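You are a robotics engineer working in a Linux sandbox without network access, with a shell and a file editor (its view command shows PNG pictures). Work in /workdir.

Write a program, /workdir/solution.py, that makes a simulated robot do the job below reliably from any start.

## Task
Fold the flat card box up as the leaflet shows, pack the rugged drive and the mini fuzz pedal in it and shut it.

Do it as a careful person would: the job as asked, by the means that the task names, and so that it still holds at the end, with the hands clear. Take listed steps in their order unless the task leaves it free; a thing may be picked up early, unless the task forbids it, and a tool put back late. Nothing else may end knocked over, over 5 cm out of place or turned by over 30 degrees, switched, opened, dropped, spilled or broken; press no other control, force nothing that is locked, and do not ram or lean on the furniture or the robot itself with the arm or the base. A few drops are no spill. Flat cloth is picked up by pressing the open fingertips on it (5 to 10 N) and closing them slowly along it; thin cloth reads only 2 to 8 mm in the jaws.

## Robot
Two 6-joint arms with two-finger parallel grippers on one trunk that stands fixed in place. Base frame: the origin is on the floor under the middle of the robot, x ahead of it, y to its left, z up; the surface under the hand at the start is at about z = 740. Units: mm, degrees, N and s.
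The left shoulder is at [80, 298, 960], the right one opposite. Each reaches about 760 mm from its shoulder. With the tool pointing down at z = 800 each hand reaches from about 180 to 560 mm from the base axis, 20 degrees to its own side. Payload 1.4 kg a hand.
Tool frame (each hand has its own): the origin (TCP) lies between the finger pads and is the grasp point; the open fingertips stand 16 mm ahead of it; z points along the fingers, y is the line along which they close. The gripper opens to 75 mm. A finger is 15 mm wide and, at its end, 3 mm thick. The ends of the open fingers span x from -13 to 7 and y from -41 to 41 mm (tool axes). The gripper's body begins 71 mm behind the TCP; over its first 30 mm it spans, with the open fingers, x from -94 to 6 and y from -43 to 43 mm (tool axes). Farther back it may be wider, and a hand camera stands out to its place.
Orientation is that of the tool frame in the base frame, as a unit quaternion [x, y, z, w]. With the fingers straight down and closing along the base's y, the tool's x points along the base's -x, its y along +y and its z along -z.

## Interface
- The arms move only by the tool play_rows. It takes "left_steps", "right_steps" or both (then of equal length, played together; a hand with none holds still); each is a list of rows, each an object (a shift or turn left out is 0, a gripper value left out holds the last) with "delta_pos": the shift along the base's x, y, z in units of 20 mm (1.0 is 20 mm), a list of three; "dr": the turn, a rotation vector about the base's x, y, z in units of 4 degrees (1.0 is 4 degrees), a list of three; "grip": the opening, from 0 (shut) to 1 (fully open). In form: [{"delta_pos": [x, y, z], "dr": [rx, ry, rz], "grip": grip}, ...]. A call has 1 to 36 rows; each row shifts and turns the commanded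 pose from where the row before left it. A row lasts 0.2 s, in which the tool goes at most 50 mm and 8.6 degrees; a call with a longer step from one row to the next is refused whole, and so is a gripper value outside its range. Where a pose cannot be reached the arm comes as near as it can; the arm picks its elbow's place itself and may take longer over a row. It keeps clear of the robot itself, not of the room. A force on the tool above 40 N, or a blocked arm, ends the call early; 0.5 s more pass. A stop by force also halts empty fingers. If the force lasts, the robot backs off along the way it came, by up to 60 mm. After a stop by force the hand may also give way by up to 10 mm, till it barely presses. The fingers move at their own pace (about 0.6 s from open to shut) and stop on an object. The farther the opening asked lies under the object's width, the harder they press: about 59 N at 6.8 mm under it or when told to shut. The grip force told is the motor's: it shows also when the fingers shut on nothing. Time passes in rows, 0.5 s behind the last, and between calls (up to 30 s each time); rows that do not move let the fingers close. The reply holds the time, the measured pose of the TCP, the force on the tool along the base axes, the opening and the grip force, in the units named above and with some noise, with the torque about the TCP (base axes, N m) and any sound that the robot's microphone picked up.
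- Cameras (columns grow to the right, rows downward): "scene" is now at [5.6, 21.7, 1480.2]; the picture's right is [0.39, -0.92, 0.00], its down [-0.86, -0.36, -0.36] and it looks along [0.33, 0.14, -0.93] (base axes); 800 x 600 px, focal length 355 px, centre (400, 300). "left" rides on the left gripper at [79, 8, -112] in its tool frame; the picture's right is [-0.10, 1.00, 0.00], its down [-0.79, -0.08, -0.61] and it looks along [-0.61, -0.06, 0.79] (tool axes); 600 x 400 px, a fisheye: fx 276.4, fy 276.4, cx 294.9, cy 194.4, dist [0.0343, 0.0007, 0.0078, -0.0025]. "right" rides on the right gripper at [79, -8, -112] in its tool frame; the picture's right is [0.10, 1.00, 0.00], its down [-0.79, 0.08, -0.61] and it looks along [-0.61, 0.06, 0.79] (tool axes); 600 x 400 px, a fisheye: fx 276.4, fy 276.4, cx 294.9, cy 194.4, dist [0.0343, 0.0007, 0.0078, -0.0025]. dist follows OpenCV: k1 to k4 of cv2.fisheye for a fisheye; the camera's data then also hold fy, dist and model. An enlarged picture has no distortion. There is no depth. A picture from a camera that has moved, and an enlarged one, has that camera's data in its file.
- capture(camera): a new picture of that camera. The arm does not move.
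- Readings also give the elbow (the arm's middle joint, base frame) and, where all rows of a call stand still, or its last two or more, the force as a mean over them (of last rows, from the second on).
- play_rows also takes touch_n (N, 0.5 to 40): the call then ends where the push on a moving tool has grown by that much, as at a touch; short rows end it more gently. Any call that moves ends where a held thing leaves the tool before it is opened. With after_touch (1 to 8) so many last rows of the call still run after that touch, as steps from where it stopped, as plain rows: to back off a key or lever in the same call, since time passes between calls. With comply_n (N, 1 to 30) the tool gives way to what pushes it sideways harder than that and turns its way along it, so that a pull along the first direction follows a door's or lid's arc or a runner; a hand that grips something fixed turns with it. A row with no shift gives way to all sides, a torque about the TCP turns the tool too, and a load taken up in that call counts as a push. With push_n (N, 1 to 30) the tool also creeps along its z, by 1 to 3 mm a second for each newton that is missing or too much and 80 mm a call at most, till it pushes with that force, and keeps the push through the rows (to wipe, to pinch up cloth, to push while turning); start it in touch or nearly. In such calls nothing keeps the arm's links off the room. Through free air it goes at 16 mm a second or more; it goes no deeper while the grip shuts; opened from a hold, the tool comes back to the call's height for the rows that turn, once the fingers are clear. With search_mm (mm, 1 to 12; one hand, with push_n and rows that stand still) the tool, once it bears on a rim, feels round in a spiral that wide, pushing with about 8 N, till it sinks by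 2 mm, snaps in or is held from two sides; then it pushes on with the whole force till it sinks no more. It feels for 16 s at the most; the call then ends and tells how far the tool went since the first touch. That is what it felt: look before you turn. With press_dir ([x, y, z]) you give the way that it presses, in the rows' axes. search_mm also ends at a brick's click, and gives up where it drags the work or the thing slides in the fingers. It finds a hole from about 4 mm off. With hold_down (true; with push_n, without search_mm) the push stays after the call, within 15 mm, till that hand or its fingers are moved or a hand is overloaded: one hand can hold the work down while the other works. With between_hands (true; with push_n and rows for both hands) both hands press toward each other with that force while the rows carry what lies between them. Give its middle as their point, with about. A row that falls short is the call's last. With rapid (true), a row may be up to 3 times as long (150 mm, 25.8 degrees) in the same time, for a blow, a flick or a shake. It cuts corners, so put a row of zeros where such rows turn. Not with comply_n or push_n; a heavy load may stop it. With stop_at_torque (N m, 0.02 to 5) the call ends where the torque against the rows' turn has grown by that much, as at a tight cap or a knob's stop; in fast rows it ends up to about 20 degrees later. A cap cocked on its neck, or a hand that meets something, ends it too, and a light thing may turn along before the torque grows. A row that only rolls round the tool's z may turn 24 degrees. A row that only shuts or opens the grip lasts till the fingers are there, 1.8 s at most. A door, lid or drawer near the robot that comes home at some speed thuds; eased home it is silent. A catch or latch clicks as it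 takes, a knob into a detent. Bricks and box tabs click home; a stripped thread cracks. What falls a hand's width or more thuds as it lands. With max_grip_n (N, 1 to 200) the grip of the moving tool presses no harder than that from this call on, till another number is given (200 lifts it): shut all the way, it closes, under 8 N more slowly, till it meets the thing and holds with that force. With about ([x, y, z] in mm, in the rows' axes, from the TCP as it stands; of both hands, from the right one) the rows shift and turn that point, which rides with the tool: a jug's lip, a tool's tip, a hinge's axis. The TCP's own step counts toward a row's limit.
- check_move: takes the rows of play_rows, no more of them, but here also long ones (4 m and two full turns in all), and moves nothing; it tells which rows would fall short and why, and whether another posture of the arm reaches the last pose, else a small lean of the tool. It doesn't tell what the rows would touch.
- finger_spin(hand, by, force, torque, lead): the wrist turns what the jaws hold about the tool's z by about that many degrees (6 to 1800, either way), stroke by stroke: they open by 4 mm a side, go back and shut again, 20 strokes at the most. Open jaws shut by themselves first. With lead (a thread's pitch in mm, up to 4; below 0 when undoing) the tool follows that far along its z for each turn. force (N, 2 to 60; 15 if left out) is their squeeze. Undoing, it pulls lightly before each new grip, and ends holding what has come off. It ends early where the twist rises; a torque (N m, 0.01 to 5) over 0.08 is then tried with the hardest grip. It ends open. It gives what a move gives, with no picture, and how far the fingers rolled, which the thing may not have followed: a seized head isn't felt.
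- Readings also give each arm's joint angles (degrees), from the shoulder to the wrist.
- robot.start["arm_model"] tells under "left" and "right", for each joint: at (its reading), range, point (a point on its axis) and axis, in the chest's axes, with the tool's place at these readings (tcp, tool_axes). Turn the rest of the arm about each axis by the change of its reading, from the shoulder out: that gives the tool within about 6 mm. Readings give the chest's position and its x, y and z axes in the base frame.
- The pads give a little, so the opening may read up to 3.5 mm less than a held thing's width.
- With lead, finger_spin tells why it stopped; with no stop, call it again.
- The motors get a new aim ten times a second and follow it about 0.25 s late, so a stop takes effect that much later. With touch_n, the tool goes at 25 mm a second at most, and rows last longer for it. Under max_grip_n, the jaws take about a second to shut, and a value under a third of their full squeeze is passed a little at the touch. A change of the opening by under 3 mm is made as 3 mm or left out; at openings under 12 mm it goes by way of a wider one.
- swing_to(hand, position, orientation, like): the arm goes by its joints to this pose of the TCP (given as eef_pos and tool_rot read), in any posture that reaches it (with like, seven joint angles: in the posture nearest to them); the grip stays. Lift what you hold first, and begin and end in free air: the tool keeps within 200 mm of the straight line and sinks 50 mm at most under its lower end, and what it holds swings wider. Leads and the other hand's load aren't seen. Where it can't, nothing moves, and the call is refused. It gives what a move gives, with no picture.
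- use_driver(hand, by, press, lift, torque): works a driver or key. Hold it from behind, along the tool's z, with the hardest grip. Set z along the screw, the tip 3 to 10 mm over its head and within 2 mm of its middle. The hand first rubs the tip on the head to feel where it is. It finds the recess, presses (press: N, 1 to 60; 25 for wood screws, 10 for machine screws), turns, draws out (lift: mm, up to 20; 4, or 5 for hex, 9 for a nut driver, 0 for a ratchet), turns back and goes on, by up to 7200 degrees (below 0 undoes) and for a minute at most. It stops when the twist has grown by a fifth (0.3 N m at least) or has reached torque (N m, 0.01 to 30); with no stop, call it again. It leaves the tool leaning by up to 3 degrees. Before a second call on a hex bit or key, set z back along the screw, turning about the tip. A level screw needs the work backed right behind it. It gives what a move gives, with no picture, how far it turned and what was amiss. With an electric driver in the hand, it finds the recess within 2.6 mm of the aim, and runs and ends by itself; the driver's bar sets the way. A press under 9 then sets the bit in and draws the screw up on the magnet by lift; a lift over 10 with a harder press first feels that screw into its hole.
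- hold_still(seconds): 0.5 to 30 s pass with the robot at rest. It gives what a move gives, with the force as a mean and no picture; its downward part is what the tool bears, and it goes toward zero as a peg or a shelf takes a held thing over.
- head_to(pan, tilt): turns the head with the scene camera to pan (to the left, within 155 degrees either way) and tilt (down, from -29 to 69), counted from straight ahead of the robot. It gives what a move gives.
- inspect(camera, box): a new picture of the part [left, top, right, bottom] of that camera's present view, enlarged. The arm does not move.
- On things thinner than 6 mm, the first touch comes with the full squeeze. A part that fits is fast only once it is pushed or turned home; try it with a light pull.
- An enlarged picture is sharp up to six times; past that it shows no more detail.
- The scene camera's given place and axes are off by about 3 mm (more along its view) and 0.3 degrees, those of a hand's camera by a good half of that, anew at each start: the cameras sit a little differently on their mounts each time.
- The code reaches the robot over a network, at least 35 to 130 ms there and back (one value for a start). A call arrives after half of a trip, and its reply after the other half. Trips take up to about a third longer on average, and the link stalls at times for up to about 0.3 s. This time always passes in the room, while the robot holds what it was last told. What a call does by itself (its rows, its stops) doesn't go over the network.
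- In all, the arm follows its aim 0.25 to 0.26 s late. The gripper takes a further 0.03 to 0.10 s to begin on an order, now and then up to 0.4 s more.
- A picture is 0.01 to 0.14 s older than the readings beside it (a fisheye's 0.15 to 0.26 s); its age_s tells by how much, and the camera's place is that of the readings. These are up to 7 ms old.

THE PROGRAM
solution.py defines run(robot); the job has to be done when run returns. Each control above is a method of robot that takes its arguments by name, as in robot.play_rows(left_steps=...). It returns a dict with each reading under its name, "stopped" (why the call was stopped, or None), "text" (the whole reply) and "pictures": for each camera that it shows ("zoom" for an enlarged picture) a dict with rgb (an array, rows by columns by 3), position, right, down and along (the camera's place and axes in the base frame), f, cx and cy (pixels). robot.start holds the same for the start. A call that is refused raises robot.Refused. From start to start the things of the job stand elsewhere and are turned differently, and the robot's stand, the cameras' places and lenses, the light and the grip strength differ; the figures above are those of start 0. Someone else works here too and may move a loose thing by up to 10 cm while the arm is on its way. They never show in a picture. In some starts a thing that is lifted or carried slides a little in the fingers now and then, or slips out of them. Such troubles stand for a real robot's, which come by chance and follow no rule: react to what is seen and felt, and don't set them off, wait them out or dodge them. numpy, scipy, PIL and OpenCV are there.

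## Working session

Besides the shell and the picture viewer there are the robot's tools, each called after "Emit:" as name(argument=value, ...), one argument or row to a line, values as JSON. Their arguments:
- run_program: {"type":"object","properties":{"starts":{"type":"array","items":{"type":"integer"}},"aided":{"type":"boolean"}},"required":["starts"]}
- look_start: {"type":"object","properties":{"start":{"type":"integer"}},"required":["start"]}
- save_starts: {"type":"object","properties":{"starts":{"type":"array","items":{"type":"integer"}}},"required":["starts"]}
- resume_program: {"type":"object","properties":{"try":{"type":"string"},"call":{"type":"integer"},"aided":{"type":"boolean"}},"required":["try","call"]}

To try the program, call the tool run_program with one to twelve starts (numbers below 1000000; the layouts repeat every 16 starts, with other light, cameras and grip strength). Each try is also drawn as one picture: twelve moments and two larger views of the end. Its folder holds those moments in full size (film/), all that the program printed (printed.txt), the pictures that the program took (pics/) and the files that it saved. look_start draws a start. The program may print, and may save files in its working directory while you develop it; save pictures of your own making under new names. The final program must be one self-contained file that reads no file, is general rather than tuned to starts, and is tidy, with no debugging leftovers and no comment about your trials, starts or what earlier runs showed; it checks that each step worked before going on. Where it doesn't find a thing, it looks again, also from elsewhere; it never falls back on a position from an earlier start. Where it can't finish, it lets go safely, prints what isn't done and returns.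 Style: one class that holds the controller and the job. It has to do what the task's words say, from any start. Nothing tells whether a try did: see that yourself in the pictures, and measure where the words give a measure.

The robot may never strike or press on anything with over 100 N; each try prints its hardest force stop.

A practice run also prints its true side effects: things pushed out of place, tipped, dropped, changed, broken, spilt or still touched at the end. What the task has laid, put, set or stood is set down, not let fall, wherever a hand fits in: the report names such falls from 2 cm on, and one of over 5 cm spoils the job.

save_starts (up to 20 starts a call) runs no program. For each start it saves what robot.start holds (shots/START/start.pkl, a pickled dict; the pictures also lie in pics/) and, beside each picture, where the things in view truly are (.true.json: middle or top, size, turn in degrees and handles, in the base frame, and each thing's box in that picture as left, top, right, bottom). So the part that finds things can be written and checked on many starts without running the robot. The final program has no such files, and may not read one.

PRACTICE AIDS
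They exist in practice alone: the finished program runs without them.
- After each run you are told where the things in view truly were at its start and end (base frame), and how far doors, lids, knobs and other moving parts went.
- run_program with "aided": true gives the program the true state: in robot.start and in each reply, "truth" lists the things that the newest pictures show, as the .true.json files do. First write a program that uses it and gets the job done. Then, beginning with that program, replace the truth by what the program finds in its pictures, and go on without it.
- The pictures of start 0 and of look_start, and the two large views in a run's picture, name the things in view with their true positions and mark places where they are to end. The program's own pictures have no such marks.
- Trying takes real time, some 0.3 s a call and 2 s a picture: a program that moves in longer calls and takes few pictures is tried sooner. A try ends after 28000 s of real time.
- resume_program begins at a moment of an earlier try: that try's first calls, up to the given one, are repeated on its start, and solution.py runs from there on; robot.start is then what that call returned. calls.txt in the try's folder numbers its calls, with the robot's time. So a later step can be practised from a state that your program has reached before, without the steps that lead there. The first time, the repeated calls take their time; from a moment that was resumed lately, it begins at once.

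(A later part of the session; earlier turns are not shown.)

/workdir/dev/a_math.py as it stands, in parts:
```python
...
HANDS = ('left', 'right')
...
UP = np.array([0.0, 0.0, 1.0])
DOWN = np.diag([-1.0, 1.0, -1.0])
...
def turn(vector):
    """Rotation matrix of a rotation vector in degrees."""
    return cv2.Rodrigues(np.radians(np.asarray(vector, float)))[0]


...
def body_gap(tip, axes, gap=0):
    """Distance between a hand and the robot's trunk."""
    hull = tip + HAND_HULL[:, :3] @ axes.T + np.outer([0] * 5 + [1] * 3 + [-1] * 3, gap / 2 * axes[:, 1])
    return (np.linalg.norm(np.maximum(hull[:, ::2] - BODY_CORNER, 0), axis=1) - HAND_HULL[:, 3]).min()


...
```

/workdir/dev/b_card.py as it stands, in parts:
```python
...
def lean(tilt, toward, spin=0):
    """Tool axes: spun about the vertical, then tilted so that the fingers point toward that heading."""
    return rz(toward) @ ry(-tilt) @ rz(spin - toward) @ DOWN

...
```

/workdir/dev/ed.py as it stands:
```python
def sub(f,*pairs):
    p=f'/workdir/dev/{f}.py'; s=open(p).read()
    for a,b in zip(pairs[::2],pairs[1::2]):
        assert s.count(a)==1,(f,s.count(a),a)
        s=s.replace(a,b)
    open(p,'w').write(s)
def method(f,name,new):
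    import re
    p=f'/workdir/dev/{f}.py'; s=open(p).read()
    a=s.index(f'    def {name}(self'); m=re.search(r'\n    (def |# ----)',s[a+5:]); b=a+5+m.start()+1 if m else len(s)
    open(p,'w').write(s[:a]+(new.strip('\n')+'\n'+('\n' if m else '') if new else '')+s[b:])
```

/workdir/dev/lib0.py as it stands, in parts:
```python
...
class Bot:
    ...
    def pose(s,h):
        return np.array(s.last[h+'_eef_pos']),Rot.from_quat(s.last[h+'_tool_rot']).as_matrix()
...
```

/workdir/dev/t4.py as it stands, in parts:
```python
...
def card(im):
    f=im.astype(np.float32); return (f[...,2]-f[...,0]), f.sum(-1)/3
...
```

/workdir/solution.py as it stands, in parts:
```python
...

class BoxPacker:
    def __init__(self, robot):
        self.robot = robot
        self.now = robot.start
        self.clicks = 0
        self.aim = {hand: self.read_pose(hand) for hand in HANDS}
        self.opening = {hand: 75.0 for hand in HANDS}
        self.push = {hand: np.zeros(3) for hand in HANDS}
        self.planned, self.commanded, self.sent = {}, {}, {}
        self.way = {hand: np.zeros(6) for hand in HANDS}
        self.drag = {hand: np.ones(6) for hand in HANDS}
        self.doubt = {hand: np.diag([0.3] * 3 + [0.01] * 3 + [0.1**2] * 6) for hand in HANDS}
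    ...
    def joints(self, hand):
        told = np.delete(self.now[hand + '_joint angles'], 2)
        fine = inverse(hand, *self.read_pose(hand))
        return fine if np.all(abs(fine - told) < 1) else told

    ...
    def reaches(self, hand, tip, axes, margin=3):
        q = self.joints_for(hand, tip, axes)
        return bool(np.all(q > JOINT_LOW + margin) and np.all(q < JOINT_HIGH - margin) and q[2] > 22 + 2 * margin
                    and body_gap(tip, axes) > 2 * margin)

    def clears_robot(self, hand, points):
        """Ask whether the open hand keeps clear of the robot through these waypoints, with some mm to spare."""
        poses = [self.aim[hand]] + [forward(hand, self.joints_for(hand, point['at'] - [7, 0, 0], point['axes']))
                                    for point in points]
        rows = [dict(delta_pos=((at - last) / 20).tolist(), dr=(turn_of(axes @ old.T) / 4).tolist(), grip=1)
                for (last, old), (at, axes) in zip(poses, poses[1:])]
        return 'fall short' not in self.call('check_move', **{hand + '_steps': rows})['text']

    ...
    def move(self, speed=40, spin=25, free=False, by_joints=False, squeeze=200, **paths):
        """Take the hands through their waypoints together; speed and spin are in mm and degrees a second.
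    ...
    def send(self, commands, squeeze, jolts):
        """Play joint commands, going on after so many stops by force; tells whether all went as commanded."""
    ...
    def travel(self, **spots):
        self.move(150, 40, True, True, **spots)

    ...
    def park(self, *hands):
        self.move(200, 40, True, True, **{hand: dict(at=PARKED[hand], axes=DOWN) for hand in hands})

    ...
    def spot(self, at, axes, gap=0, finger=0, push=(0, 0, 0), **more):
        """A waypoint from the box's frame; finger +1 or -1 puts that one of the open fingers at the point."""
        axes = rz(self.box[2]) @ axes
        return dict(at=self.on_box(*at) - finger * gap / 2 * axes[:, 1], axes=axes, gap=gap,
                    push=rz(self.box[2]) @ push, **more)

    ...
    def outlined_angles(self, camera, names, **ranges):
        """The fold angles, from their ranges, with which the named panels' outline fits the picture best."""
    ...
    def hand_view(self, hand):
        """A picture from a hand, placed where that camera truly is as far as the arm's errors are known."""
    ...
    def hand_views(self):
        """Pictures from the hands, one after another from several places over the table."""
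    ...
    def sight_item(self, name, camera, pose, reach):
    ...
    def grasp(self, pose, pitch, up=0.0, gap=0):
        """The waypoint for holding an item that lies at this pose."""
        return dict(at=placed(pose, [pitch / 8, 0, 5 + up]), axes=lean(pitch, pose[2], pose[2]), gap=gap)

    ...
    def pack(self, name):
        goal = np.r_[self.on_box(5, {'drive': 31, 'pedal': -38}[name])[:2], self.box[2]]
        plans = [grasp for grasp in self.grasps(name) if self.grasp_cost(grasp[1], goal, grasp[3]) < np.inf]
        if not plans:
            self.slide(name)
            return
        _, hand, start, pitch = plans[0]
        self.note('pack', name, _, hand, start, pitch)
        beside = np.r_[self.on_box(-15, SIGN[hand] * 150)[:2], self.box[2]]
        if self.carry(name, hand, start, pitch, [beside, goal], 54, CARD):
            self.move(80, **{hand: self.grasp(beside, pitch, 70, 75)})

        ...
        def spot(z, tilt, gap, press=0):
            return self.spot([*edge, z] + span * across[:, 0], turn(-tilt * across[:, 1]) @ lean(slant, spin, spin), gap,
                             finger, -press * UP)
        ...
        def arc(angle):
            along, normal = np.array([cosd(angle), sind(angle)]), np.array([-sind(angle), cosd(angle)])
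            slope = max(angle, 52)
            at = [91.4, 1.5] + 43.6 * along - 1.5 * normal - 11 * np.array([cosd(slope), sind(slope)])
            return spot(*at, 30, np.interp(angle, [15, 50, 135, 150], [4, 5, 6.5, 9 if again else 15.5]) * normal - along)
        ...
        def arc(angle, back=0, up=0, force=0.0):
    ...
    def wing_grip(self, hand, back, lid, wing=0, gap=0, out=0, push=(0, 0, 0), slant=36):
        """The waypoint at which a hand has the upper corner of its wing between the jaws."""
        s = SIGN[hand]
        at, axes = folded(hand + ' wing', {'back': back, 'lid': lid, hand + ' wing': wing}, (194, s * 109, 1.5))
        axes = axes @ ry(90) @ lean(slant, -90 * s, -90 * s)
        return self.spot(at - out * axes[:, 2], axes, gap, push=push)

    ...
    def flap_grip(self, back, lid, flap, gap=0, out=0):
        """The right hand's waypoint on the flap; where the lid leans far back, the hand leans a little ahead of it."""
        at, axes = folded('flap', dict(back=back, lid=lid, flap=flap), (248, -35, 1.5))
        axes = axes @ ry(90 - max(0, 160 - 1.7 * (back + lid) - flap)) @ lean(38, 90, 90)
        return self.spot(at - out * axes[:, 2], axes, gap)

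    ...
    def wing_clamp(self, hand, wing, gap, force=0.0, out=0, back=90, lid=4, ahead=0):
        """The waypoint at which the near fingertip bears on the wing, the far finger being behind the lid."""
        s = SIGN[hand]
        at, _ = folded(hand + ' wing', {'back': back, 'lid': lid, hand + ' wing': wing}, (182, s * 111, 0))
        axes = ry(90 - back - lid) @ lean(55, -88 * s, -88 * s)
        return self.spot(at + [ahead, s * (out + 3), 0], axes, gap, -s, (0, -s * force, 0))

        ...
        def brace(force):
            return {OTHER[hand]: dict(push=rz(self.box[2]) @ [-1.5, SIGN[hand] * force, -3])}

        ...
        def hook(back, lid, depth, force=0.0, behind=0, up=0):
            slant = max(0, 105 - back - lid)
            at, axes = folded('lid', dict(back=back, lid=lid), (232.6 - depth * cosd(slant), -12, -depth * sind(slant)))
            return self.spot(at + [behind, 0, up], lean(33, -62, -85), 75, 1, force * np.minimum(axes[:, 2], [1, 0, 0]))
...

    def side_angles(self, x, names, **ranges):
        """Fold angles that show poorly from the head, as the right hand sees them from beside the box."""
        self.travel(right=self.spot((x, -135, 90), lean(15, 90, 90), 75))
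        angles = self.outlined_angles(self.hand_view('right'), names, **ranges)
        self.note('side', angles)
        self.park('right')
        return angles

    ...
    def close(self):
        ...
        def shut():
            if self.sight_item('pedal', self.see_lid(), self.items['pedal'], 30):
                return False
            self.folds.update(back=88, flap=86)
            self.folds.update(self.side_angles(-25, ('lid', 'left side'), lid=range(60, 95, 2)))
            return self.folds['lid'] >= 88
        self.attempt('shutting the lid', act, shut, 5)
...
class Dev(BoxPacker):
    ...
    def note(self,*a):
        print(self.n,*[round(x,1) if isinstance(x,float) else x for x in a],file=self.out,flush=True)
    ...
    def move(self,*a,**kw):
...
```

```bash
cd /workdir; awk 'length>120 {print FILENAME":"FNR": "$0}' dev/[a-e]_*.py; cat dev/mkfinal.py; cat dev/a_math.py dev/b_card.py
```

```text
dev/c_ctrl.py:229:                 self.send({hand: [(q, steps[0][1]) for q in np.linspace(self.joints(hand), steps[0][0], 5)[1:-1]] + steps
dev/c_see.py:135:         camera['arm'] = self.joints(hand), self.way[hand].copy(), (camera['position'] - tcp) @ axes, axes.T @ camera['axes']
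dev/c_see.py:250:         if not any(self.sight_item(name, view, np.r_[view['position'][:2] + [70, 0], 0], 250) for view in self.hand_views()):
dev/c_see.py:277:         odd = (np.hypot(card - np.median(card[beside]), pedal - np.median(pedal[beside])) > 0.2) | (np.hypot(*slopes) > 0.09)
dev/c_take.py:10:         if not all(self.reaches(hand, point['at'], point['axes'], margin) and body_gap(point['at'], point['axes'], 75) > 2 * margin
dev/c_take.py:24:             if cost < 90 and (pose[0] > 320 or self.clears_robot(hand, [self.grasp(pose, pitch, up) for up in (62, 0)])):
dev/c_take.py:122:             cost = np.linalg.norm(way[-1] - way[0]) * (0.05 + 0.4 * blocked) + max(stretch - 470, 0) / 4 + max(285 - x, 0)
dev/d_job.py:23:         self.move(30, **{hand: [dict(push=-4 * UP), dict(at=tracks[hand][-1] + 40 * UP, push=0 * UP)] for hand in HANDS})
dev/d_job.py:40:             return self.spot([*edge, z] + span * across[:, 0], turn(-tilt * across[:, 1]) @ lean(slant, spin, spin), gap,
dev/d_job.py:77:             return spot(*at, 30, np.interp(angle, [15, 50, 135, 150], [4, 5, 6.5, 9 if again else 15.5]) * normal - along)
dev/d_job.py:91:         self.move(30, **{hand: [arc(135), dict(arc(115), push=0.5 * arc(115)['push']), dict(arc(90), push=0 * UP), spot(115, 50), spot(115, 85)]})
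dev/d_job.py:358:         self.move(40, 25, right=[self.flap_grip(46, 3, *step) for step in ((115,), (95,), (76,), (76, 30), (76, 30, 45))])
dev/d_job.py:377:                 self.move(15, **{hand: [self.wing_clamp(hand, wing, gap, force, ahead=ahead * gap / 42), dict(seconds=0.4)]},
dev/d_job.py:380:                     self.move(30, **{hand: [dict(gap=50), self.wing_clamp(hand, 90, 50, out=20, ahead=ahead)]}, **brace(0))
dev/d_job.py:390:         self.move(80, 35, True, **{hand: [self.wing_grip(hand, 90, 4, 20, 40, 60), self.wing_clamp(hand, 68, 42, out=35)]})
dev/d_job.py:428:         self.move(40, left=[hook(back + 10, lid, 21, 0.4), hook(back / 2 + 50, lid / 2 + 5, 22, 0.9), hook(90, 24, 24, 1.7)])
dev/d_job.py:439:         """Hold the lid down with the far finger, turn the flap in with the near one, and swing it behind the front wall."""
import glob,re
src=''.join(open(f).read() for f in sorted(glob.glob('/workdir/dev/[a-e]_*.py')))
src=''.join(l for l in src.splitlines(True) if not re.match(r'\s*self\.(note|snap)\(|\s*self\.score =',l))
src=src.replace(' {np.round(at)} {q}',' {np.round(at)}')
assert not re.search(r'\.note|\.snap|self\.score|truth',src)
open('/workdir/solution.py','w').write(src); open('/workdir/dev/final.py','w').write(src)
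print(len(src.splitlines()),'lines; longest',max(map(len,src.splitlines())))
import re
from itertools import chain, product

import cv2
import numpy as np
from scipy.ndimage import gaussian_filter1d, map_coordinates
from scipy.optimize import least_squares
from scipy.spatial.transform import Rotation

TABLE = 740.0
CARD = 3.0
HANDS = ('left', 'right')
SIGN = {'left': 1, 'right': -1}
OTHER = {'left': 'right', 'right': 'left'}
UP = np.array([0.0, 0.0, 1.0])
DOWN = np.diag([-1.0, 1.0, -1.0])
MIRROR = np.diag([1.0, -1.0, 1.0])
PARKED = {hand: np.array([250.0, s * 380, 960]) for hand, s in SIGN.items()}

# The grid on which pictures are laid out as a map of the table.
CELL = 3.0
MAP = np.stack(np.meshgrid(np.arange(90, 850, CELL), np.arange(-480, 560, CELL), TABLE, indexing='ij'), -1)[:, :, 0]

# The arm: six joints in degrees, the right arm being the mirror image of the left one.
JOINT_LOW = np.array([-148.0, -88, 19, -88, 2, -118])
JOINT_HIGH = np.array([173.0, 118, 175, 88, 178, 118])
STIFFNESS = np.array([80.0, 80, 80, 10, 10, 10])
BACKLASH = np.array([0.18, 0.07, 0.0, 0.14, 0.15, 0.14])
WRIST_TO_TCP = np.array([44.0, 0.0, 166.3])
TCP_TO_TIP = np.array([-3.0, 0.0, 16.0])
FLEX = np.array([0.3, 0.3, 0.15])
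HAND_HULL = np.array([[89, 0, -145, 29], [-55, 0, -205, 48], [0, 50, -97, 18], [0, -50, -97, 18], [-82, 0, -105, 45],
                      [4, 0, 0, 23], [-3, 0, -56, 34], [0, 35, -99, 18],
                      [4, 0, 0, 23], [-3, 0, -56, 34], [0, -35, -99, 18]])
BODY_CORNER = np.array([146.0, 859.0])


def turn(vector):
    """Rotation matrix of a rotation vector in degrees."""
    return cv2.Rodrigues(np.radians(np.asarray(vector, float)))[0]


def turn_of(matrix):
    return Rotation.from_matrix(matrix).as_rotvec(degrees=True)


def rx(angle):
    return turn([angle, 0, 0])


def ry(angle):
    return turn([0, angle, 0])


def rz(angle):
    return turn([0, 0, angle])


def cosd(angle):
    return np.cos(np.radians(angle))


def sind(angle):
    return np.sin(np.radians(angle))


def atand(y, x):
    return np.degrees(np.arctan2(y, x))


def wrap(angle, period=360):
    return (angle + period / 2) % period - period / 2


def links(hand, q):
    """Shoulder, elbow, the two wrist points and the TCP, and the tool's axes."""
    axes = rz(-q[0])
    points = [np.array([60.0, 300.0, 960.0]) + axes @ [20, 0, 0]]
    for angle, link in ((q[1], [0, 0, 264]), (q[2] - 90, [245, 0, 60]), (q[3] - 90, [0, 0, -74])):
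        axes = axes @ ry(angle)
        points.append(points[-1] + axes @ link)
    axes = axes @ rx(q[4] - 90) @ rz(q[5]) @ DOWN
    points = np.array(points + [points[-1] + axes @ WRIST_TO_TCP])
    if hand == 'right':
        return points @ MIRROR, MIRROR @ axes @ MIRROR
    return points, axes


def forward(hand, q):
    points, axes = links(hand, q)
    return points[-1], axes


def inverse(hand, tcp, axes):
    """Joint angles for a TCP pose; NaN where the arm is too short."""
    if hand == 'right':
        tcp, axes = MIRROR @ tcp, MIRROR @ axes @ MIRROR
    wrist = tcp - axes @ WRIST_TO_TCP - [60, 300, 960]
    swing = -atand(wrist[1], wrist[0])
    m = rz(swing) @ axes @ DOWN
    pitch, roll, spin = atand(m[0, 2], m[2, 2]), atand(-m[1, 2], np.hypot(m[1, 0], m[1, 1])), atand(m[1, 0], m[1, 1])
    x, _, z = rz(swing) @ wrist - [20, 0, 0] + ry(pitch) @ [0, 0, 74]
    reach, upper, fore = np.hypot(x, z), 264.0, np.hypot(245, 60)
    if not 30 < reach < upper + fore:
        return np.full(6, np.nan)
    lift = atand(x, z) - np.degrees(np.arccos((upper**2 + reach**2 - fore**2) / (2 * upper * reach)))
    bend = 180 + atand(60, 245) - np.degrees(np.arccos((upper**2 + fore**2 - reach**2) / (2 * upper * fore)))
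    return np.array([swing, lift, bend, pitch - lift - bend + 180, roll + 90, spin])


def jacobian(hand, q):
    """Millimetres of the fingertip for each degree of a joint."""
    def tip(angles):
        tcp, axes = forward(hand, angles)
        return tcp + axes @ TCP_TO_TIP
    here = tip(q)
    return np.array([(tip(q + step) - here) / 0.01 for step in 0.01 * np.eye(6)]).T


def friction(q):
    """Degrees by which the joints trail their commands; the shoulder's grows with the weight that it bears."""
    points, axes = links('left', np.r_[0, q[1:]])
    x = points[:, 0] - points[0, 0]
    load = 9.81e-3 * (1.47 * x[1] / 2 + 0.98 * (x[1] + x[2]) / 2 + 0.87 * x[3] + 0.7 * (x[3] + 75 * axes[0, 2]))
    return np.array([0.41, 0.5 + 0.125 * abs(load), 1.1, 1.3, 1.0, 0.85])


def body_gap(tip, axes, gap=0):
    """Distance between a hand and the robot's trunk."""
    hull = tip + HAND_HULL[:, :3] @ axes.T + np.outer([0] * 5 + [1] * 3 + [-1] * 3, gap / 2 * axes[:, 1])
    return (np.linalg.norm(np.maximum(hull[:, ::2] - BODY_CORNER, 0), axis=1) - HAND_HULL[:, 3]).min()


def project(camera, points):
    """Pixel indices of points in the base frame."""
    x, y, z = np.moveaxis((np.asarray(points, float) - camera['position']) @ camera['axes'], -1, 0)
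    if camera.get('model') == 'fisheye':
        radius = np.hypot(x, y) + 1e-9
        angle = np.minimum(np.arctan2(radius, z), 1.6)
        scale = angle * np.polyval(np.r_[camera['dist'][::-1], 1], angle**2) / radius
    else:
        scale = 1 / np.maximum(z, 1.0)
    return np.stack([camera['cx'] - 0.5 + camera['f'] * x * scale,
                     camera['cy'] - 0.5 + camera.get('fy', camera['f']) * y * scale], -1)


def sample(image, pixels, outside=0.0):
    return map_coordinates(image, [pixels[..., 1], pixels[..., 0]], order=1, cval=outside)

def on_map(points):
    """Where points of the base frame lie in a map of the table, as column and row."""
    return (np.asarray(points)[..., 1::-1] - MAP[0, 0, 1::-1]) / CELL


def covered(polygons, margin=0):
    """The map of what lies within margin mm of these convex polygons."""
    mask = np.ones(MAP.shape[:2], np.uint8)
    for corners in polygons:
        cv2.fillConvexPoly(mask, cv2.convexHull(np.int32(np.rint(on_map(corners)))), 0)
    return distances(mask) <= margin


def distances(free):
    return CELL * cv2.distanceTransform(np.uint8(free), cv2.DIST_L2, 5)



# The blank, in the box's frame: x from the floor's middle toward the lid, y to the left, z up.
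def both_sides(half):
    return half + [(x, -y) for x, y in half[::-1]]


def blank_panels():
    """name: (parent, point on the crease, axis of the crease, outline)."""
    panels = {
        'floor': (None, None, None, both_sides([(66.6, 91.4), (-66.6, 91.4)])),
        'front': ('floor', (-66.6, 0), (0, 1), both_sides([(-66.6, 93.4), (-110.5, 93.4)])),
        'top': ('front', (-109.8, 0), (0, 1), both_sides([(-110.5, 89.5), (-116.4, 89.5)])),
        'inner': ('top', (-116.4, 0), (0, 1), both_sides([(-116.4, 89.3), (-157.7, 86.4)])),
        'back': ('floor', (66.6, 0), (0, -1), both_sides([(110.5, 92), (66.6, 92)])),
        'lid': ('back', (109.6, 0), (0, -1), both_sides([(233.6, 88), (110.5, 88)])),
        'flap': ('lid', (232.6, 0), (0, -1), both_sides([(268.6, 72), (233.6, 83)])),
    }
    for hand, s in SIGN.items():
        def own(outline):
            return [(x, s * y) for x, y in outline[::s]]
        panels[hand + ' tab'] = ('inner', (-157.7, 0), (0, 1), own(
            [(-157.7, 68), (-160.7, 66), (-160.7, 35), (-157.7, 33)]))
        panels[hand + ' side'] = ('floor', (0, s * 91.4), (s, 0), own(
            [(64, 91.4), (64, 135), (-64, 135), (-64, 91.4)]))
        panels[hand + ' front ear'] = (hand + ' side', (-63.1, 0), (0, 1), own(
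            [(-64, 95), (-64, 133.4), (-99.5, 133.4), (-119.3, 123), (-119.3, 95)]))
        panels[hand + ' back ear'] = (hand + ' side', (63.1, 0), (0, -1), own(
            [(115, 95), (115, 123), (94.5, 133.4), (64, 133.4), (64, 95)]))
        panels[hand + ' wing'] = ('lid', (0, s * 87.1), (s, 0), own(
            [(227.5, 87.1), (214, 122.6), (156, 122.6), (145, 118), (134, 112), (124.5, 104), (118.5, 95),
             (116.5, 87.1)]))
    return panels


PANELS = blank_panels()
LID = ('back', 'lid', 'flap', 'left wing', 'right wing')
FRONT = ('front', 'top', 'inner', 'left tab', 'right tab')
TRAY = ('floor', 'front', 'left side', 'right side')
FLUTE = 7.66
BACK_AT_REST = 47
ITEMS = {'drive': (95, 53, 17), 'pedal': (92, 40, 20)}


def folded(name, folds, points=(0, 0, 0)):
    """Where points of a panel, given as on the flat blank, lie with these fold angles; and the panel's axes."""
    points, axes = np.asarray(points, float), np.eye(3)
    while name != 'floor':
        parent, crease, axis, _ = PANELS[name]
        swing, pivot = turn(folds.get(name, 0) * np.array([*axis, 0])), np.array([*crease, CARD / 2])
        points, axes, name = (points - pivot) @ swing.T + pivot, swing @ axes, parent
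    return points, axes


def prism(outline, *heights):
    return np.array([(x, y, z) for x, y in outline for z in heights], float)


def box_solids(folds):
    return {name: folded(name, folds, prism(panel[3], 0, CARD))[0] for name, panel in PANELS.items()}


def item_solids(name):
    length, width, height = ITEMS[name]
    return {name: prism(both_sides([(length / 2, width / 2), (-length / 2, width / 2)]), 2, height)}


def placed(pose, points):
    """From the frame of a thing at pose (x, y, heading) on the table into the base frame."""
    return np.asarray(points) @ rz(pose[2]).T + [pose[0], pose[1], TABLE]


def unplaced(pose, points):
    return (np.asarray(points) - [pose[0], pose[1], TABLE]) @ rz(pose[2])


def cast(points, eye):
    """Where the lines of sight through these points meet the plane z = 0."""
    return eye[:2] + (points[..., :2] - eye[:2]) * eye[2] / (eye[2] - points[..., 2:])


def outward(steps):
    return steps[:, ::-1] * [1, -1] / (np.linalg.norm(steps, axis=1)[:, None] + 1e-9)


def silhouette(solids, names, eye):
    """Points where the named convex solids stand against open table, and the outline's direction at each."""
    rims = {name: corners[cv2.convexHull(np.float32(cast(corners, eye)), returnPoints=False)[:, 0]]
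            for name, corners in solids.items()}
    points, ways = [], []
    for name in names:
        for a, b in zip(rims[name], np.roll(rims[name], -1, 0)):
            length = np.linalg.norm(b - a)
            for run in np.arange(2.5, length - 2, 4):
                ways.append((b - a) / length)
                points.append(a + run * ways[-1])
    points, ways = np.array(points), np.array(ways)
    flat = cast(points, eye)
    beside = flat + np.array([1, 4, 7])[:, None, None] * outward(cast(points + ways, eye) - flat)
    clear = np.ones(len(points), bool)
    for rim in rims.values():
        rim = cast(rim, eye)
        normals = outward(np.roll(rim, -1, 0) - rim)
        clear &= (beside @ normals.T > (rim * normals).sum(1)).any(2).all(0)
    return points[clear], ways[clear]


def finger_reach(axes, way, depth):
    """How far the shut fingers stand out from their tip along a direction, within depth of the tip."""
    return max((axes @ [x, y, -up]) @ way for up in (0, depth)
               for x in (6.2 + 0.07 * up, -6.2 - 0.7 * up) for y in (3 + 0.3 * up, -3 - 0.3 * up))


def lean(tilt, toward, spin=0):
    """Tool axes: spun about the vertical, then tilted so that the fingers point toward that heading."""
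    return rz(toward) @ ry(-tilt) @ rz(spin - toward) @ DOWN

BENCH = np.array([398.0, 72, 0])
RIM = prism(both_sides([(64, 92.9), (-67.7, 92.9)]), 44, 45)
OVER_THINGS = 100
ELBOW_ROOM = prism(both_sides([(125, 150), (45, 195), (0, 195), (-45, 195), (-125, 150)]), 0)
# Postures from which a hand sights the blank: place over the bench, then tilt, roll and spin of the tool.
VIEWS = ((0, 70, 130, 20, 0, 0), (20, 70, 80, 25, -25, 80), (40, 20, 70, 40, 0, 0), (0, 0, 80, 30, 15, -80),
         (-20, 90, 60, 10, -20, 30), (40, 60, 70, 20, 20, -30), (-50, 40, 70, 10, -15, -40), (60, 60, 70, 30, 10, 60))
```

```bash
cd /workdir; cp -r dev /tmp/dev_backup_132; cat > /tmp/p4.py <<'EOF'
exec(open('dev/ed.py').read())
sub('a_math','import re\n','''"""Fold a flat mailer box up with two arms, pack a drive and a pedal in it and shut it.

Lengths are in mm, angles in degrees and forces in N."""
import re
''',"cval=outside)\n\ndef on_map","cval=outside)\n\n\ndef on_map",
"FLEX = np.array([0.3, 0.3, 0.15])\n","FLEX = np.array([0.3, 0.3, 0.15])\n\n# Spheres round the hand (middle from the fingertip in tool axes, radius), and the trunk's upper front edge (x, z).\n")
s=open('dev/a_math.py').read().rstrip('\n')+'\n\n\n'; open('dev/a_math.py','w').write(s)
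s=open('dev/b_card.py').read().strip('\n')+'\n\n\n'; open('dev/b_card.py','w').write(s)
sub('b_card',"""# The blank, in the box's frame: x from the floor's middle toward the lid, y to the left, z up.
def both_sides""","def both_sides",
'''    """name: (parent, point on the crease, axis of the crease, outline)."""''','''    """The blank as name: (parent, point on the crease, axis of the crease, outline).

    In the box's frame x runs from the floor's middle toward the lid, y to the left and z up."""''',
"@ DOWN\n\nBENCH","@ DOWN\n\n\n# The box's pose at which both hands reach all its panels.\nBENCH",
"ITEMS = {","\n# Length, width and height of the items' bodies.\nITEMS = {",
"0)\n# Postures","0)\n\n# Postures")
sub('c_ctrl',"""                self.send({hand: [(q, steps[0][1]) for q in np.linspace(self.joints(hand), steps[0][0], 5)[1:-1]] + steps
                           for hand, steps in rest.items()}, squeeze, jolts)
""","""                for hand, steps in rest.items():
                    steps[:0] = [(q, steps[0][1]) for q in np.linspace(self.joints(hand), steps[0][0], 5)[1:-1]]
                self.send(rest, squeeze, jolts)
""","class BoxPacker:\n",'class BoxPacker:\n    """The controller for the two soft arms and their cameras, and the job that they do."""\n\n')
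sub('c_see',"""        camera['arm'] = self.joints(hand), self.way[hand].copy(), (camera['position'] - tcp) @ axes, axes.T @ camera['axes']
""","""        mount = (camera['position'] - tcp) @ axes, axes.T @ camera['axes']
        camera['arm'] = self.joints(hand), self.way[hand].copy(), *mount
""","""        if not any(self.sight_item(name, view, np.r_[view['position'][:2] + [70, 0], 0], 250) for view in self.hand_views()):
""","""        if not any(self.sight_item(name, view, np.r_[view['position'][:2] + [70, 0], 0], 250)
                   for view in self.hand_views()):
""","""        odd = (np.hypot(card - np.median(card[beside]), pedal - np.median(pedal[beside])) > 0.2) | (np.hypot(*slopes) > 0.09)
""","""        hue = np.hypot(card - np.median(card[beside]), pedal - np.median(pedal[beside]))
        odd = (hue > 0.2) | (np.hypot(*slopes) > 0.09)
""")
sub('c_take',"""        if not all(self.reaches(hand, point['at'], point['axes'], margin) and body_gap(point['at'], point['axes'], 75) > 2 * margin
                   for point in (self.grasp(pose, pitch, up) for up in (0, 62))):
            return np.inf
""","""        for up in (0, 62):
            at, axes, _ = self.grasp(pose, pitch, up).values()
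            if not self.reaches(hand, at, axes, margin) or body_gap(at, axes, 75) <= 2 * margin:
                return np.inf
""","""            if cost < 90 and (pose[0] > 320 or self.clears_robot(hand, [self.grasp(pose, pitch, up) for up in (62, 0)])):
""","""            descent = [self.grasp(pose, pitch, up) for up in (62, 0)]
            if cost < 90 and (pose[0] > 320 or self.clears_robot(hand, descent)):
""","""            cost = np.linalg.norm(way[-1] - way[0]) * (0.05 + 0.4 * blocked) + max(stretch - 470, 0) / 4 + max(285 - x, 0)
""","""            cost = (np.linalg.norm(way[-1] - way[0]) * (0.05 + 0.4 * blocked)
                    + max(stretch - 470, 0) / 4 + max(285 - x, 0))
""","""        _, hand, start, pitch = plans[0]
        self.note('pack', name, _, hand, start, pitch)""","""        hand, start, pitch = plans[0][1:]
        self.note('pack', name, plans[0][0], hand, start, pitch)""")
sub('d_job',"""        self.move(30, **{hand: [dict(push=-4 * UP), dict(at=tracks[hand][-1] + 40 * UP, push=0 * UP)] for hand in HANDS})
""","""        self.move(30, **{hand: [dict(push=-4 * UP), dict(at=tracks[hand][-1] + 40 * UP, push=0 * UP)]
                         for hand in HANDS})
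""","""            return self.spot([*edge, z] + span * across[:, 0], turn(-tilt * across[:, 1]) @ lean(slant, spin, spin), gap,
                             finger, -press * UP)
""","""            axes = turn(-tilt * across[:, 1]) @ lean(slant, spin, spin)
            return self.spot([*edge, z] + span * across[:, 0], axes, gap, finger, -press * UP)
""","""            return spot(*at, 30, np.interp(angle, [15, 50, 135, 150], [4, 5, 6.5, 9 if again else 15.5]) * normal - along)
""","""            force = np.interp(angle, [15, 50, 135, 150], [4, 5, 6.5, 9 if again else 15.5])
            return spot(*at, 30, force * normal - along)
""","""        self.move(30, **{hand: [arc(135), dict(arc(115), push=0.5 * arc(115)['push']), dict(arc(90), push=0 * UP), spot(115, 50), spot(115, 85)]})
""","""        self.move(30, **{hand: [arc(135), dict(arc(115), push=0.5 * arc(115)['push']), dict(arc(90), push=0 * UP),
                                spot(115, 50), spot(115, 85)]})
""","""        self.move(40, 25, right=[self.flap_grip(46, 3, *step) for step in ((115,), (95,), (76,), (76, 30), (76, 30, 45))])
""","""        steps = (115, 0, 0), (95, 0, 0), (76, 0, 0), (76, 30, 0), (76, 30, 45)
        self.move(40, 25, right=[self.flap_grip(46, 3, *step) for step in steps])
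""","""                self.move(15, **{hand: [self.wing_clamp(hand, wing, gap, force, ahead=ahead * gap / 42), dict(seconds=0.4)]},
                          **brace(force))
""","""                point = self.wing_clamp(hand, wing, gap, force, ahead=ahead * gap / 42)
                self.move(15, **{hand: [point, dict(seconds=0.4)]}, **brace(force))
""","""                    self.move(30, **{hand: [dict(gap=50), self.wing_clamp(hand, 90, 50, out=20, ahead=ahead)]}, **brace(0))
""","""                    clear = self.wing_clamp(hand, 90, 50, out=20, ahead=ahead)
                    self.move(30, **{hand: [dict(gap=50), clear]}, **brace(0))
""","""        self.move(80, 35, True, **{hand: [self.wing_grip(hand, 90, 4, 20, 40, 60), self.wing_clamp(hand, 68, 42, out=35)]})
""","""        self.move(80, 35, True, **{hand: [self.wing_grip(hand, 90, 4, 20, 40, 60),
                                          self.wing_clamp(hand, 68, 42, out=35)]})
""","""        self.move(40, left=[hook(back + 10, lid, 21, 0.4), hook(back / 2 + 50, lid / 2 + 5, 22, 0.9), hook(90, 24, 24, 1.7)])
""","""        self.move(40, left=[hook(back + 10, lid, 21, 0.4), hook(back / 2 + 50, lid / 2 + 5, 22, 0.9),
                            hook(90, 24, 24, 1.7)])
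""","Hold the lid down with the far finger, turn the flap in with the near one, and swing it behind the front wall.","Hold the lid down with the far finger; the near one turns the flap in and guides it behind the front wall.")
method('e_run','side_angles','')
sub('e_run',"""            self.folds.update(self.side_angles(-25, ('lid', 'left side'), lid=range(60, 95, 2)))
""","""            self.travel(right=self.spot((-25, -135, 90), lean(15, 90, 90), 75))
            self.folds.update(self.outlined_angles(self.hand_view('right'), ('lid', 'left side'), lid=range(60, 95, 2)))
            self.park('right')
""")
EOF
python3 /tmp/p4.py; awk 'length>120 {print FILENAME":"FNR": "$0}' dev/[a-e]_*.py; python3 dev/mkfinal.py; python3 -c "import ast;ast.parse(open('/workdir/solution.py').read())"; python3 --version
```

```text
1782 lines; longest 120
Python 3.13.15
```

Emit:
run_program(
  starts=[1000,1001,1002,1003,1004,1005,1006,1007,1008,1009,1010,1011],
)

```text
start 1000: the program ran to its end; ended at 1149 s after 643 calls; force stops 0; side effects: none; picture: runs/133_start1000/film.png
truly, at the start (base frame, mm): flat card box middle [286.0, 208.0, 741.0], turned -75.0 degrees; rugged drive middle [450.0, 7.0, 749.0], turned -69.0 degrees; flat card box inside top [288.0, 209.0, 743.0], turned -75.0 degrees; mini fuzz pedal middle [310.0, -26.0, 756.0], turned 112.0 degrees; caddy middle [314.0, -450.0, 766.0], turned -90.0 degrees; flat card box back wall middle [371.0, 232.0, 741.0], turned to -0.0 degrees (shut 90.0, open 0.0); flat card box left side middle [256.0, 317.0, 741.0], turned to 0.0 degrees (shut 90.0, open 0.0); flat card box left back ear middle [341.0, 340.0, 741.0], turned to 0.0 degrees (shut 90.0, open 0.0); head cleaner bottle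 middle [445.0, -285.0, 780.0], turned -90.0 degrees; flat card box front wall middle [201.0, 185.0, 741.0], turned to -0.0 degrees (shut 90.0, open 0.0); cleaner bottle cap middle [191.0, -270.0, 748.0], turned 90.0 degrees; flat card box left front ear middle [169.0, 293.0, 741.0], turned to -0.0 degrees (shut 90.0, open 0.0); flat card box lid middle [451.0, 254.0, 741.0], turned to -0.0 degrees (shut 90.0, open 0.0); flat card box wall top middle [177.0, 178.0, 741.0], turned to -0.0 degrees (shut 90.0, open 0.0); flat card box left lid wing middle [426.0, 354.0, 741.0], turned to 0.0 degrees (shut 90.0, open 0.0); flat card box right side middle [316.0, 99.0, 741.0], turned to 0.0 degrees (shut 90.0, open 0.0)
truly, at the end (base frame, mm): flat card box middle [367.0, 99.0, 741.0], turned -87.0 degrees; rugged drive middle [369.0, 129.0, 752.0], turned -88.0 degrees; flat card box inside top [369.0, 99.0, 743.0], turned -87.0 degrees; mini fuzz pedal middle [373.0, 61.0, 759.0], turned 93.0 degrees; cleaner bottle cap middle [191.0, -270.0, 748.0], turned 90.0 degrees; caddy middle [314.0, -450.0, 766.0], turned -90.0 degrees; head cleaner bottle middle [445.0, -285.0, 780.0], turned -90.0 degrees; duster middle [336.0, -194.0, 756.0], its own corners [[322.0, -78.0, 742.0], [263.0, -167.0, 741.0], [252.0, -287.0, 741.0], [404.0, -200.0, 741.0]], 29% lying open; flat card box left side middle [362.0, 190.0, 763.0], turned to 89.9 degrees (shut 90.0, open 0.0); flat card box left lid wing middle [366.0, 183.0, 769.0], turned to 99.6 degrees (shut 90.0, open 0.0); folded teal t-shirt middle [314.0, 607.0, 771.0], turned -89.0 degrees; folded teal t-shirt middle [323.0, 612.0, 750.0], turned -91.0 degrees; flat card box wall top middle [303.0, 95.0, 785.0], turned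 to 90.0 degrees (shut 90.0, open 0.0); flat card box left back ear middle [426.0, 170.0, 763.0], turned to 89.8 degrees (shut 90.0, open 0.0); swab tube middle [450.0, -165.0, 780.0], turned -90.0 degrees; cracked roller middle [275.0, -650.0, 747.0], turned -90.0 degrees
truly, parts that move: flat card box back wall turns from 90 (shut) to 0 (open) degrees: -0 at the start, -0 to 90.8 on the way, 87.1 at the end; flat card box left side turns from 90 (shut) to 0 (open) degrees: 0 at the start, 0 to 157.7 on the way, 89.9 at the end; flat card box left back ear turns from 90 (shut) to 0 (open) degrees: 0 at the start, -68.3 to 161.7 on the way, 89.8 at the end; flat card box front wall turns from 90 (shut) to 0 (open) degrees: -0 at the start, -0.1 to 91.2 on the way, 89.3 at the end; flat card box left front ear turns from 90 (shut) to 0 (open) degrees: -0 at the start, -68.4 to 140.1 on the way, 89.5 at the end; flat card box lid turns from 90 (shut) to 0 (open) degrees: -0 at the start, -0.2 to 92.5 on the way, 92.5 at the end; flat card box wall top turns from 90 (shut) to 0 (open) degrees: -0 at the start, -0 to 98.4 on the way, 90 at the end; flat card box left lid wing turns from 90 (shut) to 0 (open) degrees: 0 at the start, -2 to 172 on the way, 99.6 at the end
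The box is folded, packed and shut.

start 1001: the program ran to its end; ended at 1123 s after 624 calls; force stops 0; side effects: none; picture: runs/133_start1001/film.png
truly, at the start (base frame, mm): flat card box middle [394.0, 48.0, 741.0], turned -71.0 degrees; rugged drive middle [507.0, -165.0, 749.0], turned 179.0 degrees; flat card box inside top [396.0, 48.0, 743.0], turned -71.0 degrees; mini fuzz pedal middle [299.0, -156.0, 756.0], turned -137.0 degrees; flat card box front wall middle [311.0, 19.0, 741.0], turned to -0.0 degrees (shut 90.0, open 0.0); flat card box left front ear middle [272.0, 125.0, 741.0], turned to -0.0 degrees (shut 90.0, open 0.0); flat card box left side middle [357.0, 154.0, 741.0], turned to 0.0 degrees (shut 90.0, open 0.0); flat card box wall top middle [287.0, 10.0, 741.0], turned to -0.0 degrees (shut 90.0, open 0.0); flat card box inner wall middle [264.0, 2.0, 741.0], turned to -0.0 degrees (shut 90.0, open 0.0); flat card box left back ear middle [440.0, 183.0, 741.0], turned to 0.0 degrees (shut 90.0, open 0.0); flat card box back wall middle [478.0, 77.0, 741.0], turned to -0.0 degrees (shut 90.0, open 0.0); flat card box right front ear middle [346.0, -89.0, 741.0], turned to -0.0 degrees (shut 90.0, open 0.0); flat card box right side middle [431.0, -59.0, 741.0], turned to 0.0 degrees (shut 90.0, open 0.0); flat card box right back ear middle [514.0, -30.0, 741.0], turned to 0.0 degrees (shut 90.0, open 0.0); flat card box lid middle [556.0, 104.0, 741.0], turned to -0.0 degrees (shut 90.0, open 0.0); flat card box left lid wing middle [524.0, 202.0, 741.0], turned to 0.0 degrees (shut 90.0, open 0.0)
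truly, at the end (base frame, mm): flat card box middle [387.0, 79.0, 741.0], turned -87.0 degrees; rugged drive middle [391.0, 111.0, 752.0], turned -87.0 degrees; flat card box inside top [388.0, 79.0, 743.0], turned -87.0 degrees; cleaner bottle cap middle [241.0, -420.0, 748.0], turned 90.0 degrees; folded teal t-shirt middle [364.0, 457.0, 771.0], turned -89.0 degrees; duster middle [386.0, -344.0, 756.0], its own corners [[372.0, -228.0, 742.0], [313.0, -317.0, 741.0], [302.0, -437.0, 741.0], [454.0, -350.0, 741.0]], 29% lying open; folded teal t-shirt middle [373.0, 462.0, 750.0], turned -91.0 degrees; head cleaner bottle middle [495.0, -435.0, 780.0], turned -90.0 degrees; swab tube middle [500.0, -315.0, 780.0], turned -90.0 degrees; flat card box left side middle [382.0, 171.0, 763.0], turned to 90.1 degrees (shut 90.0, open 0.0); flat card box left front ear middle [320.0, 140.0, 763.0], turned to 89.5 degrees (shut 90.0, open 0.0); flat card box left lid wing middle [387.0, 165.0, 768.0], turned to 96.0 degrees (shut 90.0, open 0.0); dust brush middle [500.0, -255.0, 776.0], turned -90.0 degrees; caddy middle [364.0, -600.0, 766.0], turned -90.0 degrees; flat card box wall top middle [323.0, 76.0, 784.0], turned to 90.8 degrees (shut 90.0, open 0.0); flat card box left back ear middle [446.0, 150.0, 763.0], turned to 89.9 degrees (shut 90.0, open 0.0)
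truly, parts that move: flat card box front wall turns from 90 (shut) to 0 (open) degrees: -0 at the start, -0.3 to 90.7 on the way, 89.3 at the end; flat card box left front ear turns from 90 (shut) to 0 (open) degrees: -0 at the start, -73.1 to 143.9 on the way, 89.5 at the end; flat card box left side turns from 90 (shut) to 0 (open) degrees: 0 at the start, 0 to 159 on the way, 90.1 at the end; flat card box wall top turns from 90 (shut) to 0 (open) degrees: -0 at the start, -0 to 98.6 on the way, 90.8 at the end; flat card box inner wall turns from 90 (shut) to 0 (open) degrees: -0 at the start, -0.7 to 110.8 on the way, 88.3 at the end; flat card box left back ear turns from 90 (shut) to 0 (open) degrees: 0 at the start, -73 to 161.5 on the way, 89.9 at the end; flat card box back wall turns from 90 (shut) to 0 (open) degrees: -0 at the start, -0.3 to 90.8 on the way, 87.1 at the end; flat card box right front ear turns from 90 (shut) to 0 (open) degrees: -0 at the start, -74.8 to 143.8 on the way, 89.5 at the end
The box is folded, packed and shut.

start 1002: the program ran to its end; ended at 664 s after 374 calls; force stops 0; side effects: tc brush tipped; picture: runs/133_start1002/film.png
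truly, at the start (base frame, mm): flat card box middle [507.0, 239.0, 741.0], turned -146.0 degrees; rugged drive middle [594.0, -88.0, 749.0], turned -5.0 degrees; flat card box inside top [508.0, 238.0, 743.0], turned -146.0 degrees; mini fuzz pedal middle [470.0, -59.0, 756.0], turned -80.0 degrees; cleaner bottle cap middle [391.0, -320.0, 748.0], turned 90.0 degrees; folded teal t-shirt middle [514.0, 557.0, 771.0], turned -89.0 degrees; folded teal t-shirt middle [523.0, 562.0, 750.0], turned -91.0 degrees; flat card box inner wall middle [430.0, 353.0, 741.0], turned to 0.0 degrees (shut 90.0, open 0.0); flat card box wall top middle [444.0, 333.0, 741.0], turned to 0.0 degrees (shut 90.0, open 0.0); caddy middle [514.0, -500.0, 766.0], turned -90.0 degrees; duster middle [536.0, -244.0, 756.0], its own corners [[522.0, -128.0, 742.0], [463.0, -217.0, 741.0], [452.0, -337.0, 741.0], [604.0, -250.0, 741.0]], 29% lying open; flat card box front wall middle [458.0, 312.0, 741.0], turned to -0.0 degrees (shut 90.0, open 0.0); flat card box right front ear middle [363.0, 251.0, 741.0], turned to -0.0 degrees (shut 90.0, open 0.0); flat card box left front ear middle [550.0, 377.0, 741.0], turned to -0.0 degrees (shut 90.0, open 0.0); cracked roller middle [475.0, -700.0, 747.0], turned -90.0 degrees; head cleaner bottle middle [645.0, -335.0, 780.0], turned -90.0 degrees
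truly, at the end (base frame, mm): flat card box middle [406.0, 80.0, 742.0], turned -88.0 degrees; rugged drive middle [611.0, -111.0, 749.0], turned -51.0 degrees; flat card box inside top [407.0, 81.0, 743.0], turned -88.0 degrees; mini fuzz pedal middle [389.0, -242.0, 756.0], turned -81.0 degrees; cleaner bottle cap middle [391.0, -320.0, 748.0], turned 90.0 degrees; flat card box left front ear middle [315.0, 192.0, 752.0], turned to -31.6 degrees (shut 90.0, open 0.0); flat card box left side middle [402.0, 184.0, 760.0], turned to 57.0 degrees (shut 90.0, open 0.0); flat card box left back ear middle [464.0, 166.0, 773.0], turned to 94.2 degrees (shut 90.0, open 0.0); folded teal t-shirt middle [514.0, 557.0, 771.0], turned -89.0 degrees; flat card box inner wall middle [268.0, 75.0, 742.0], turned to -0.0 degrees (shut 90.0, open 0.0); flat card box wall top middle [293.0, 76.0, 742.0], turned to -0.0 degrees (shut 90.0, open 0.0); duster middle [536.0, -244.0, 755.0], its own corners [[522.0, -128.0, 742.0], [463.0, -217.0, 741.0], [452.0, -337.0, 741.0], [604.0, -250.0, 741.0]], 29% lying open; flat card box front wall middle [318.0, 77.0, 742.0], turned to 0.0 degrees (shut 90.0, open 0.0); folded teal t-shirt middle [523.0, 562.0, 750.0], turned -91.0 degrees; caddy middle [514.0, -500.0, 766.0], turned -90.0 degrees; flat card box right front ear middle [340.0, 8.0, 768.0], turned to 79.1 degrees (shut 90.0, open 0.0)
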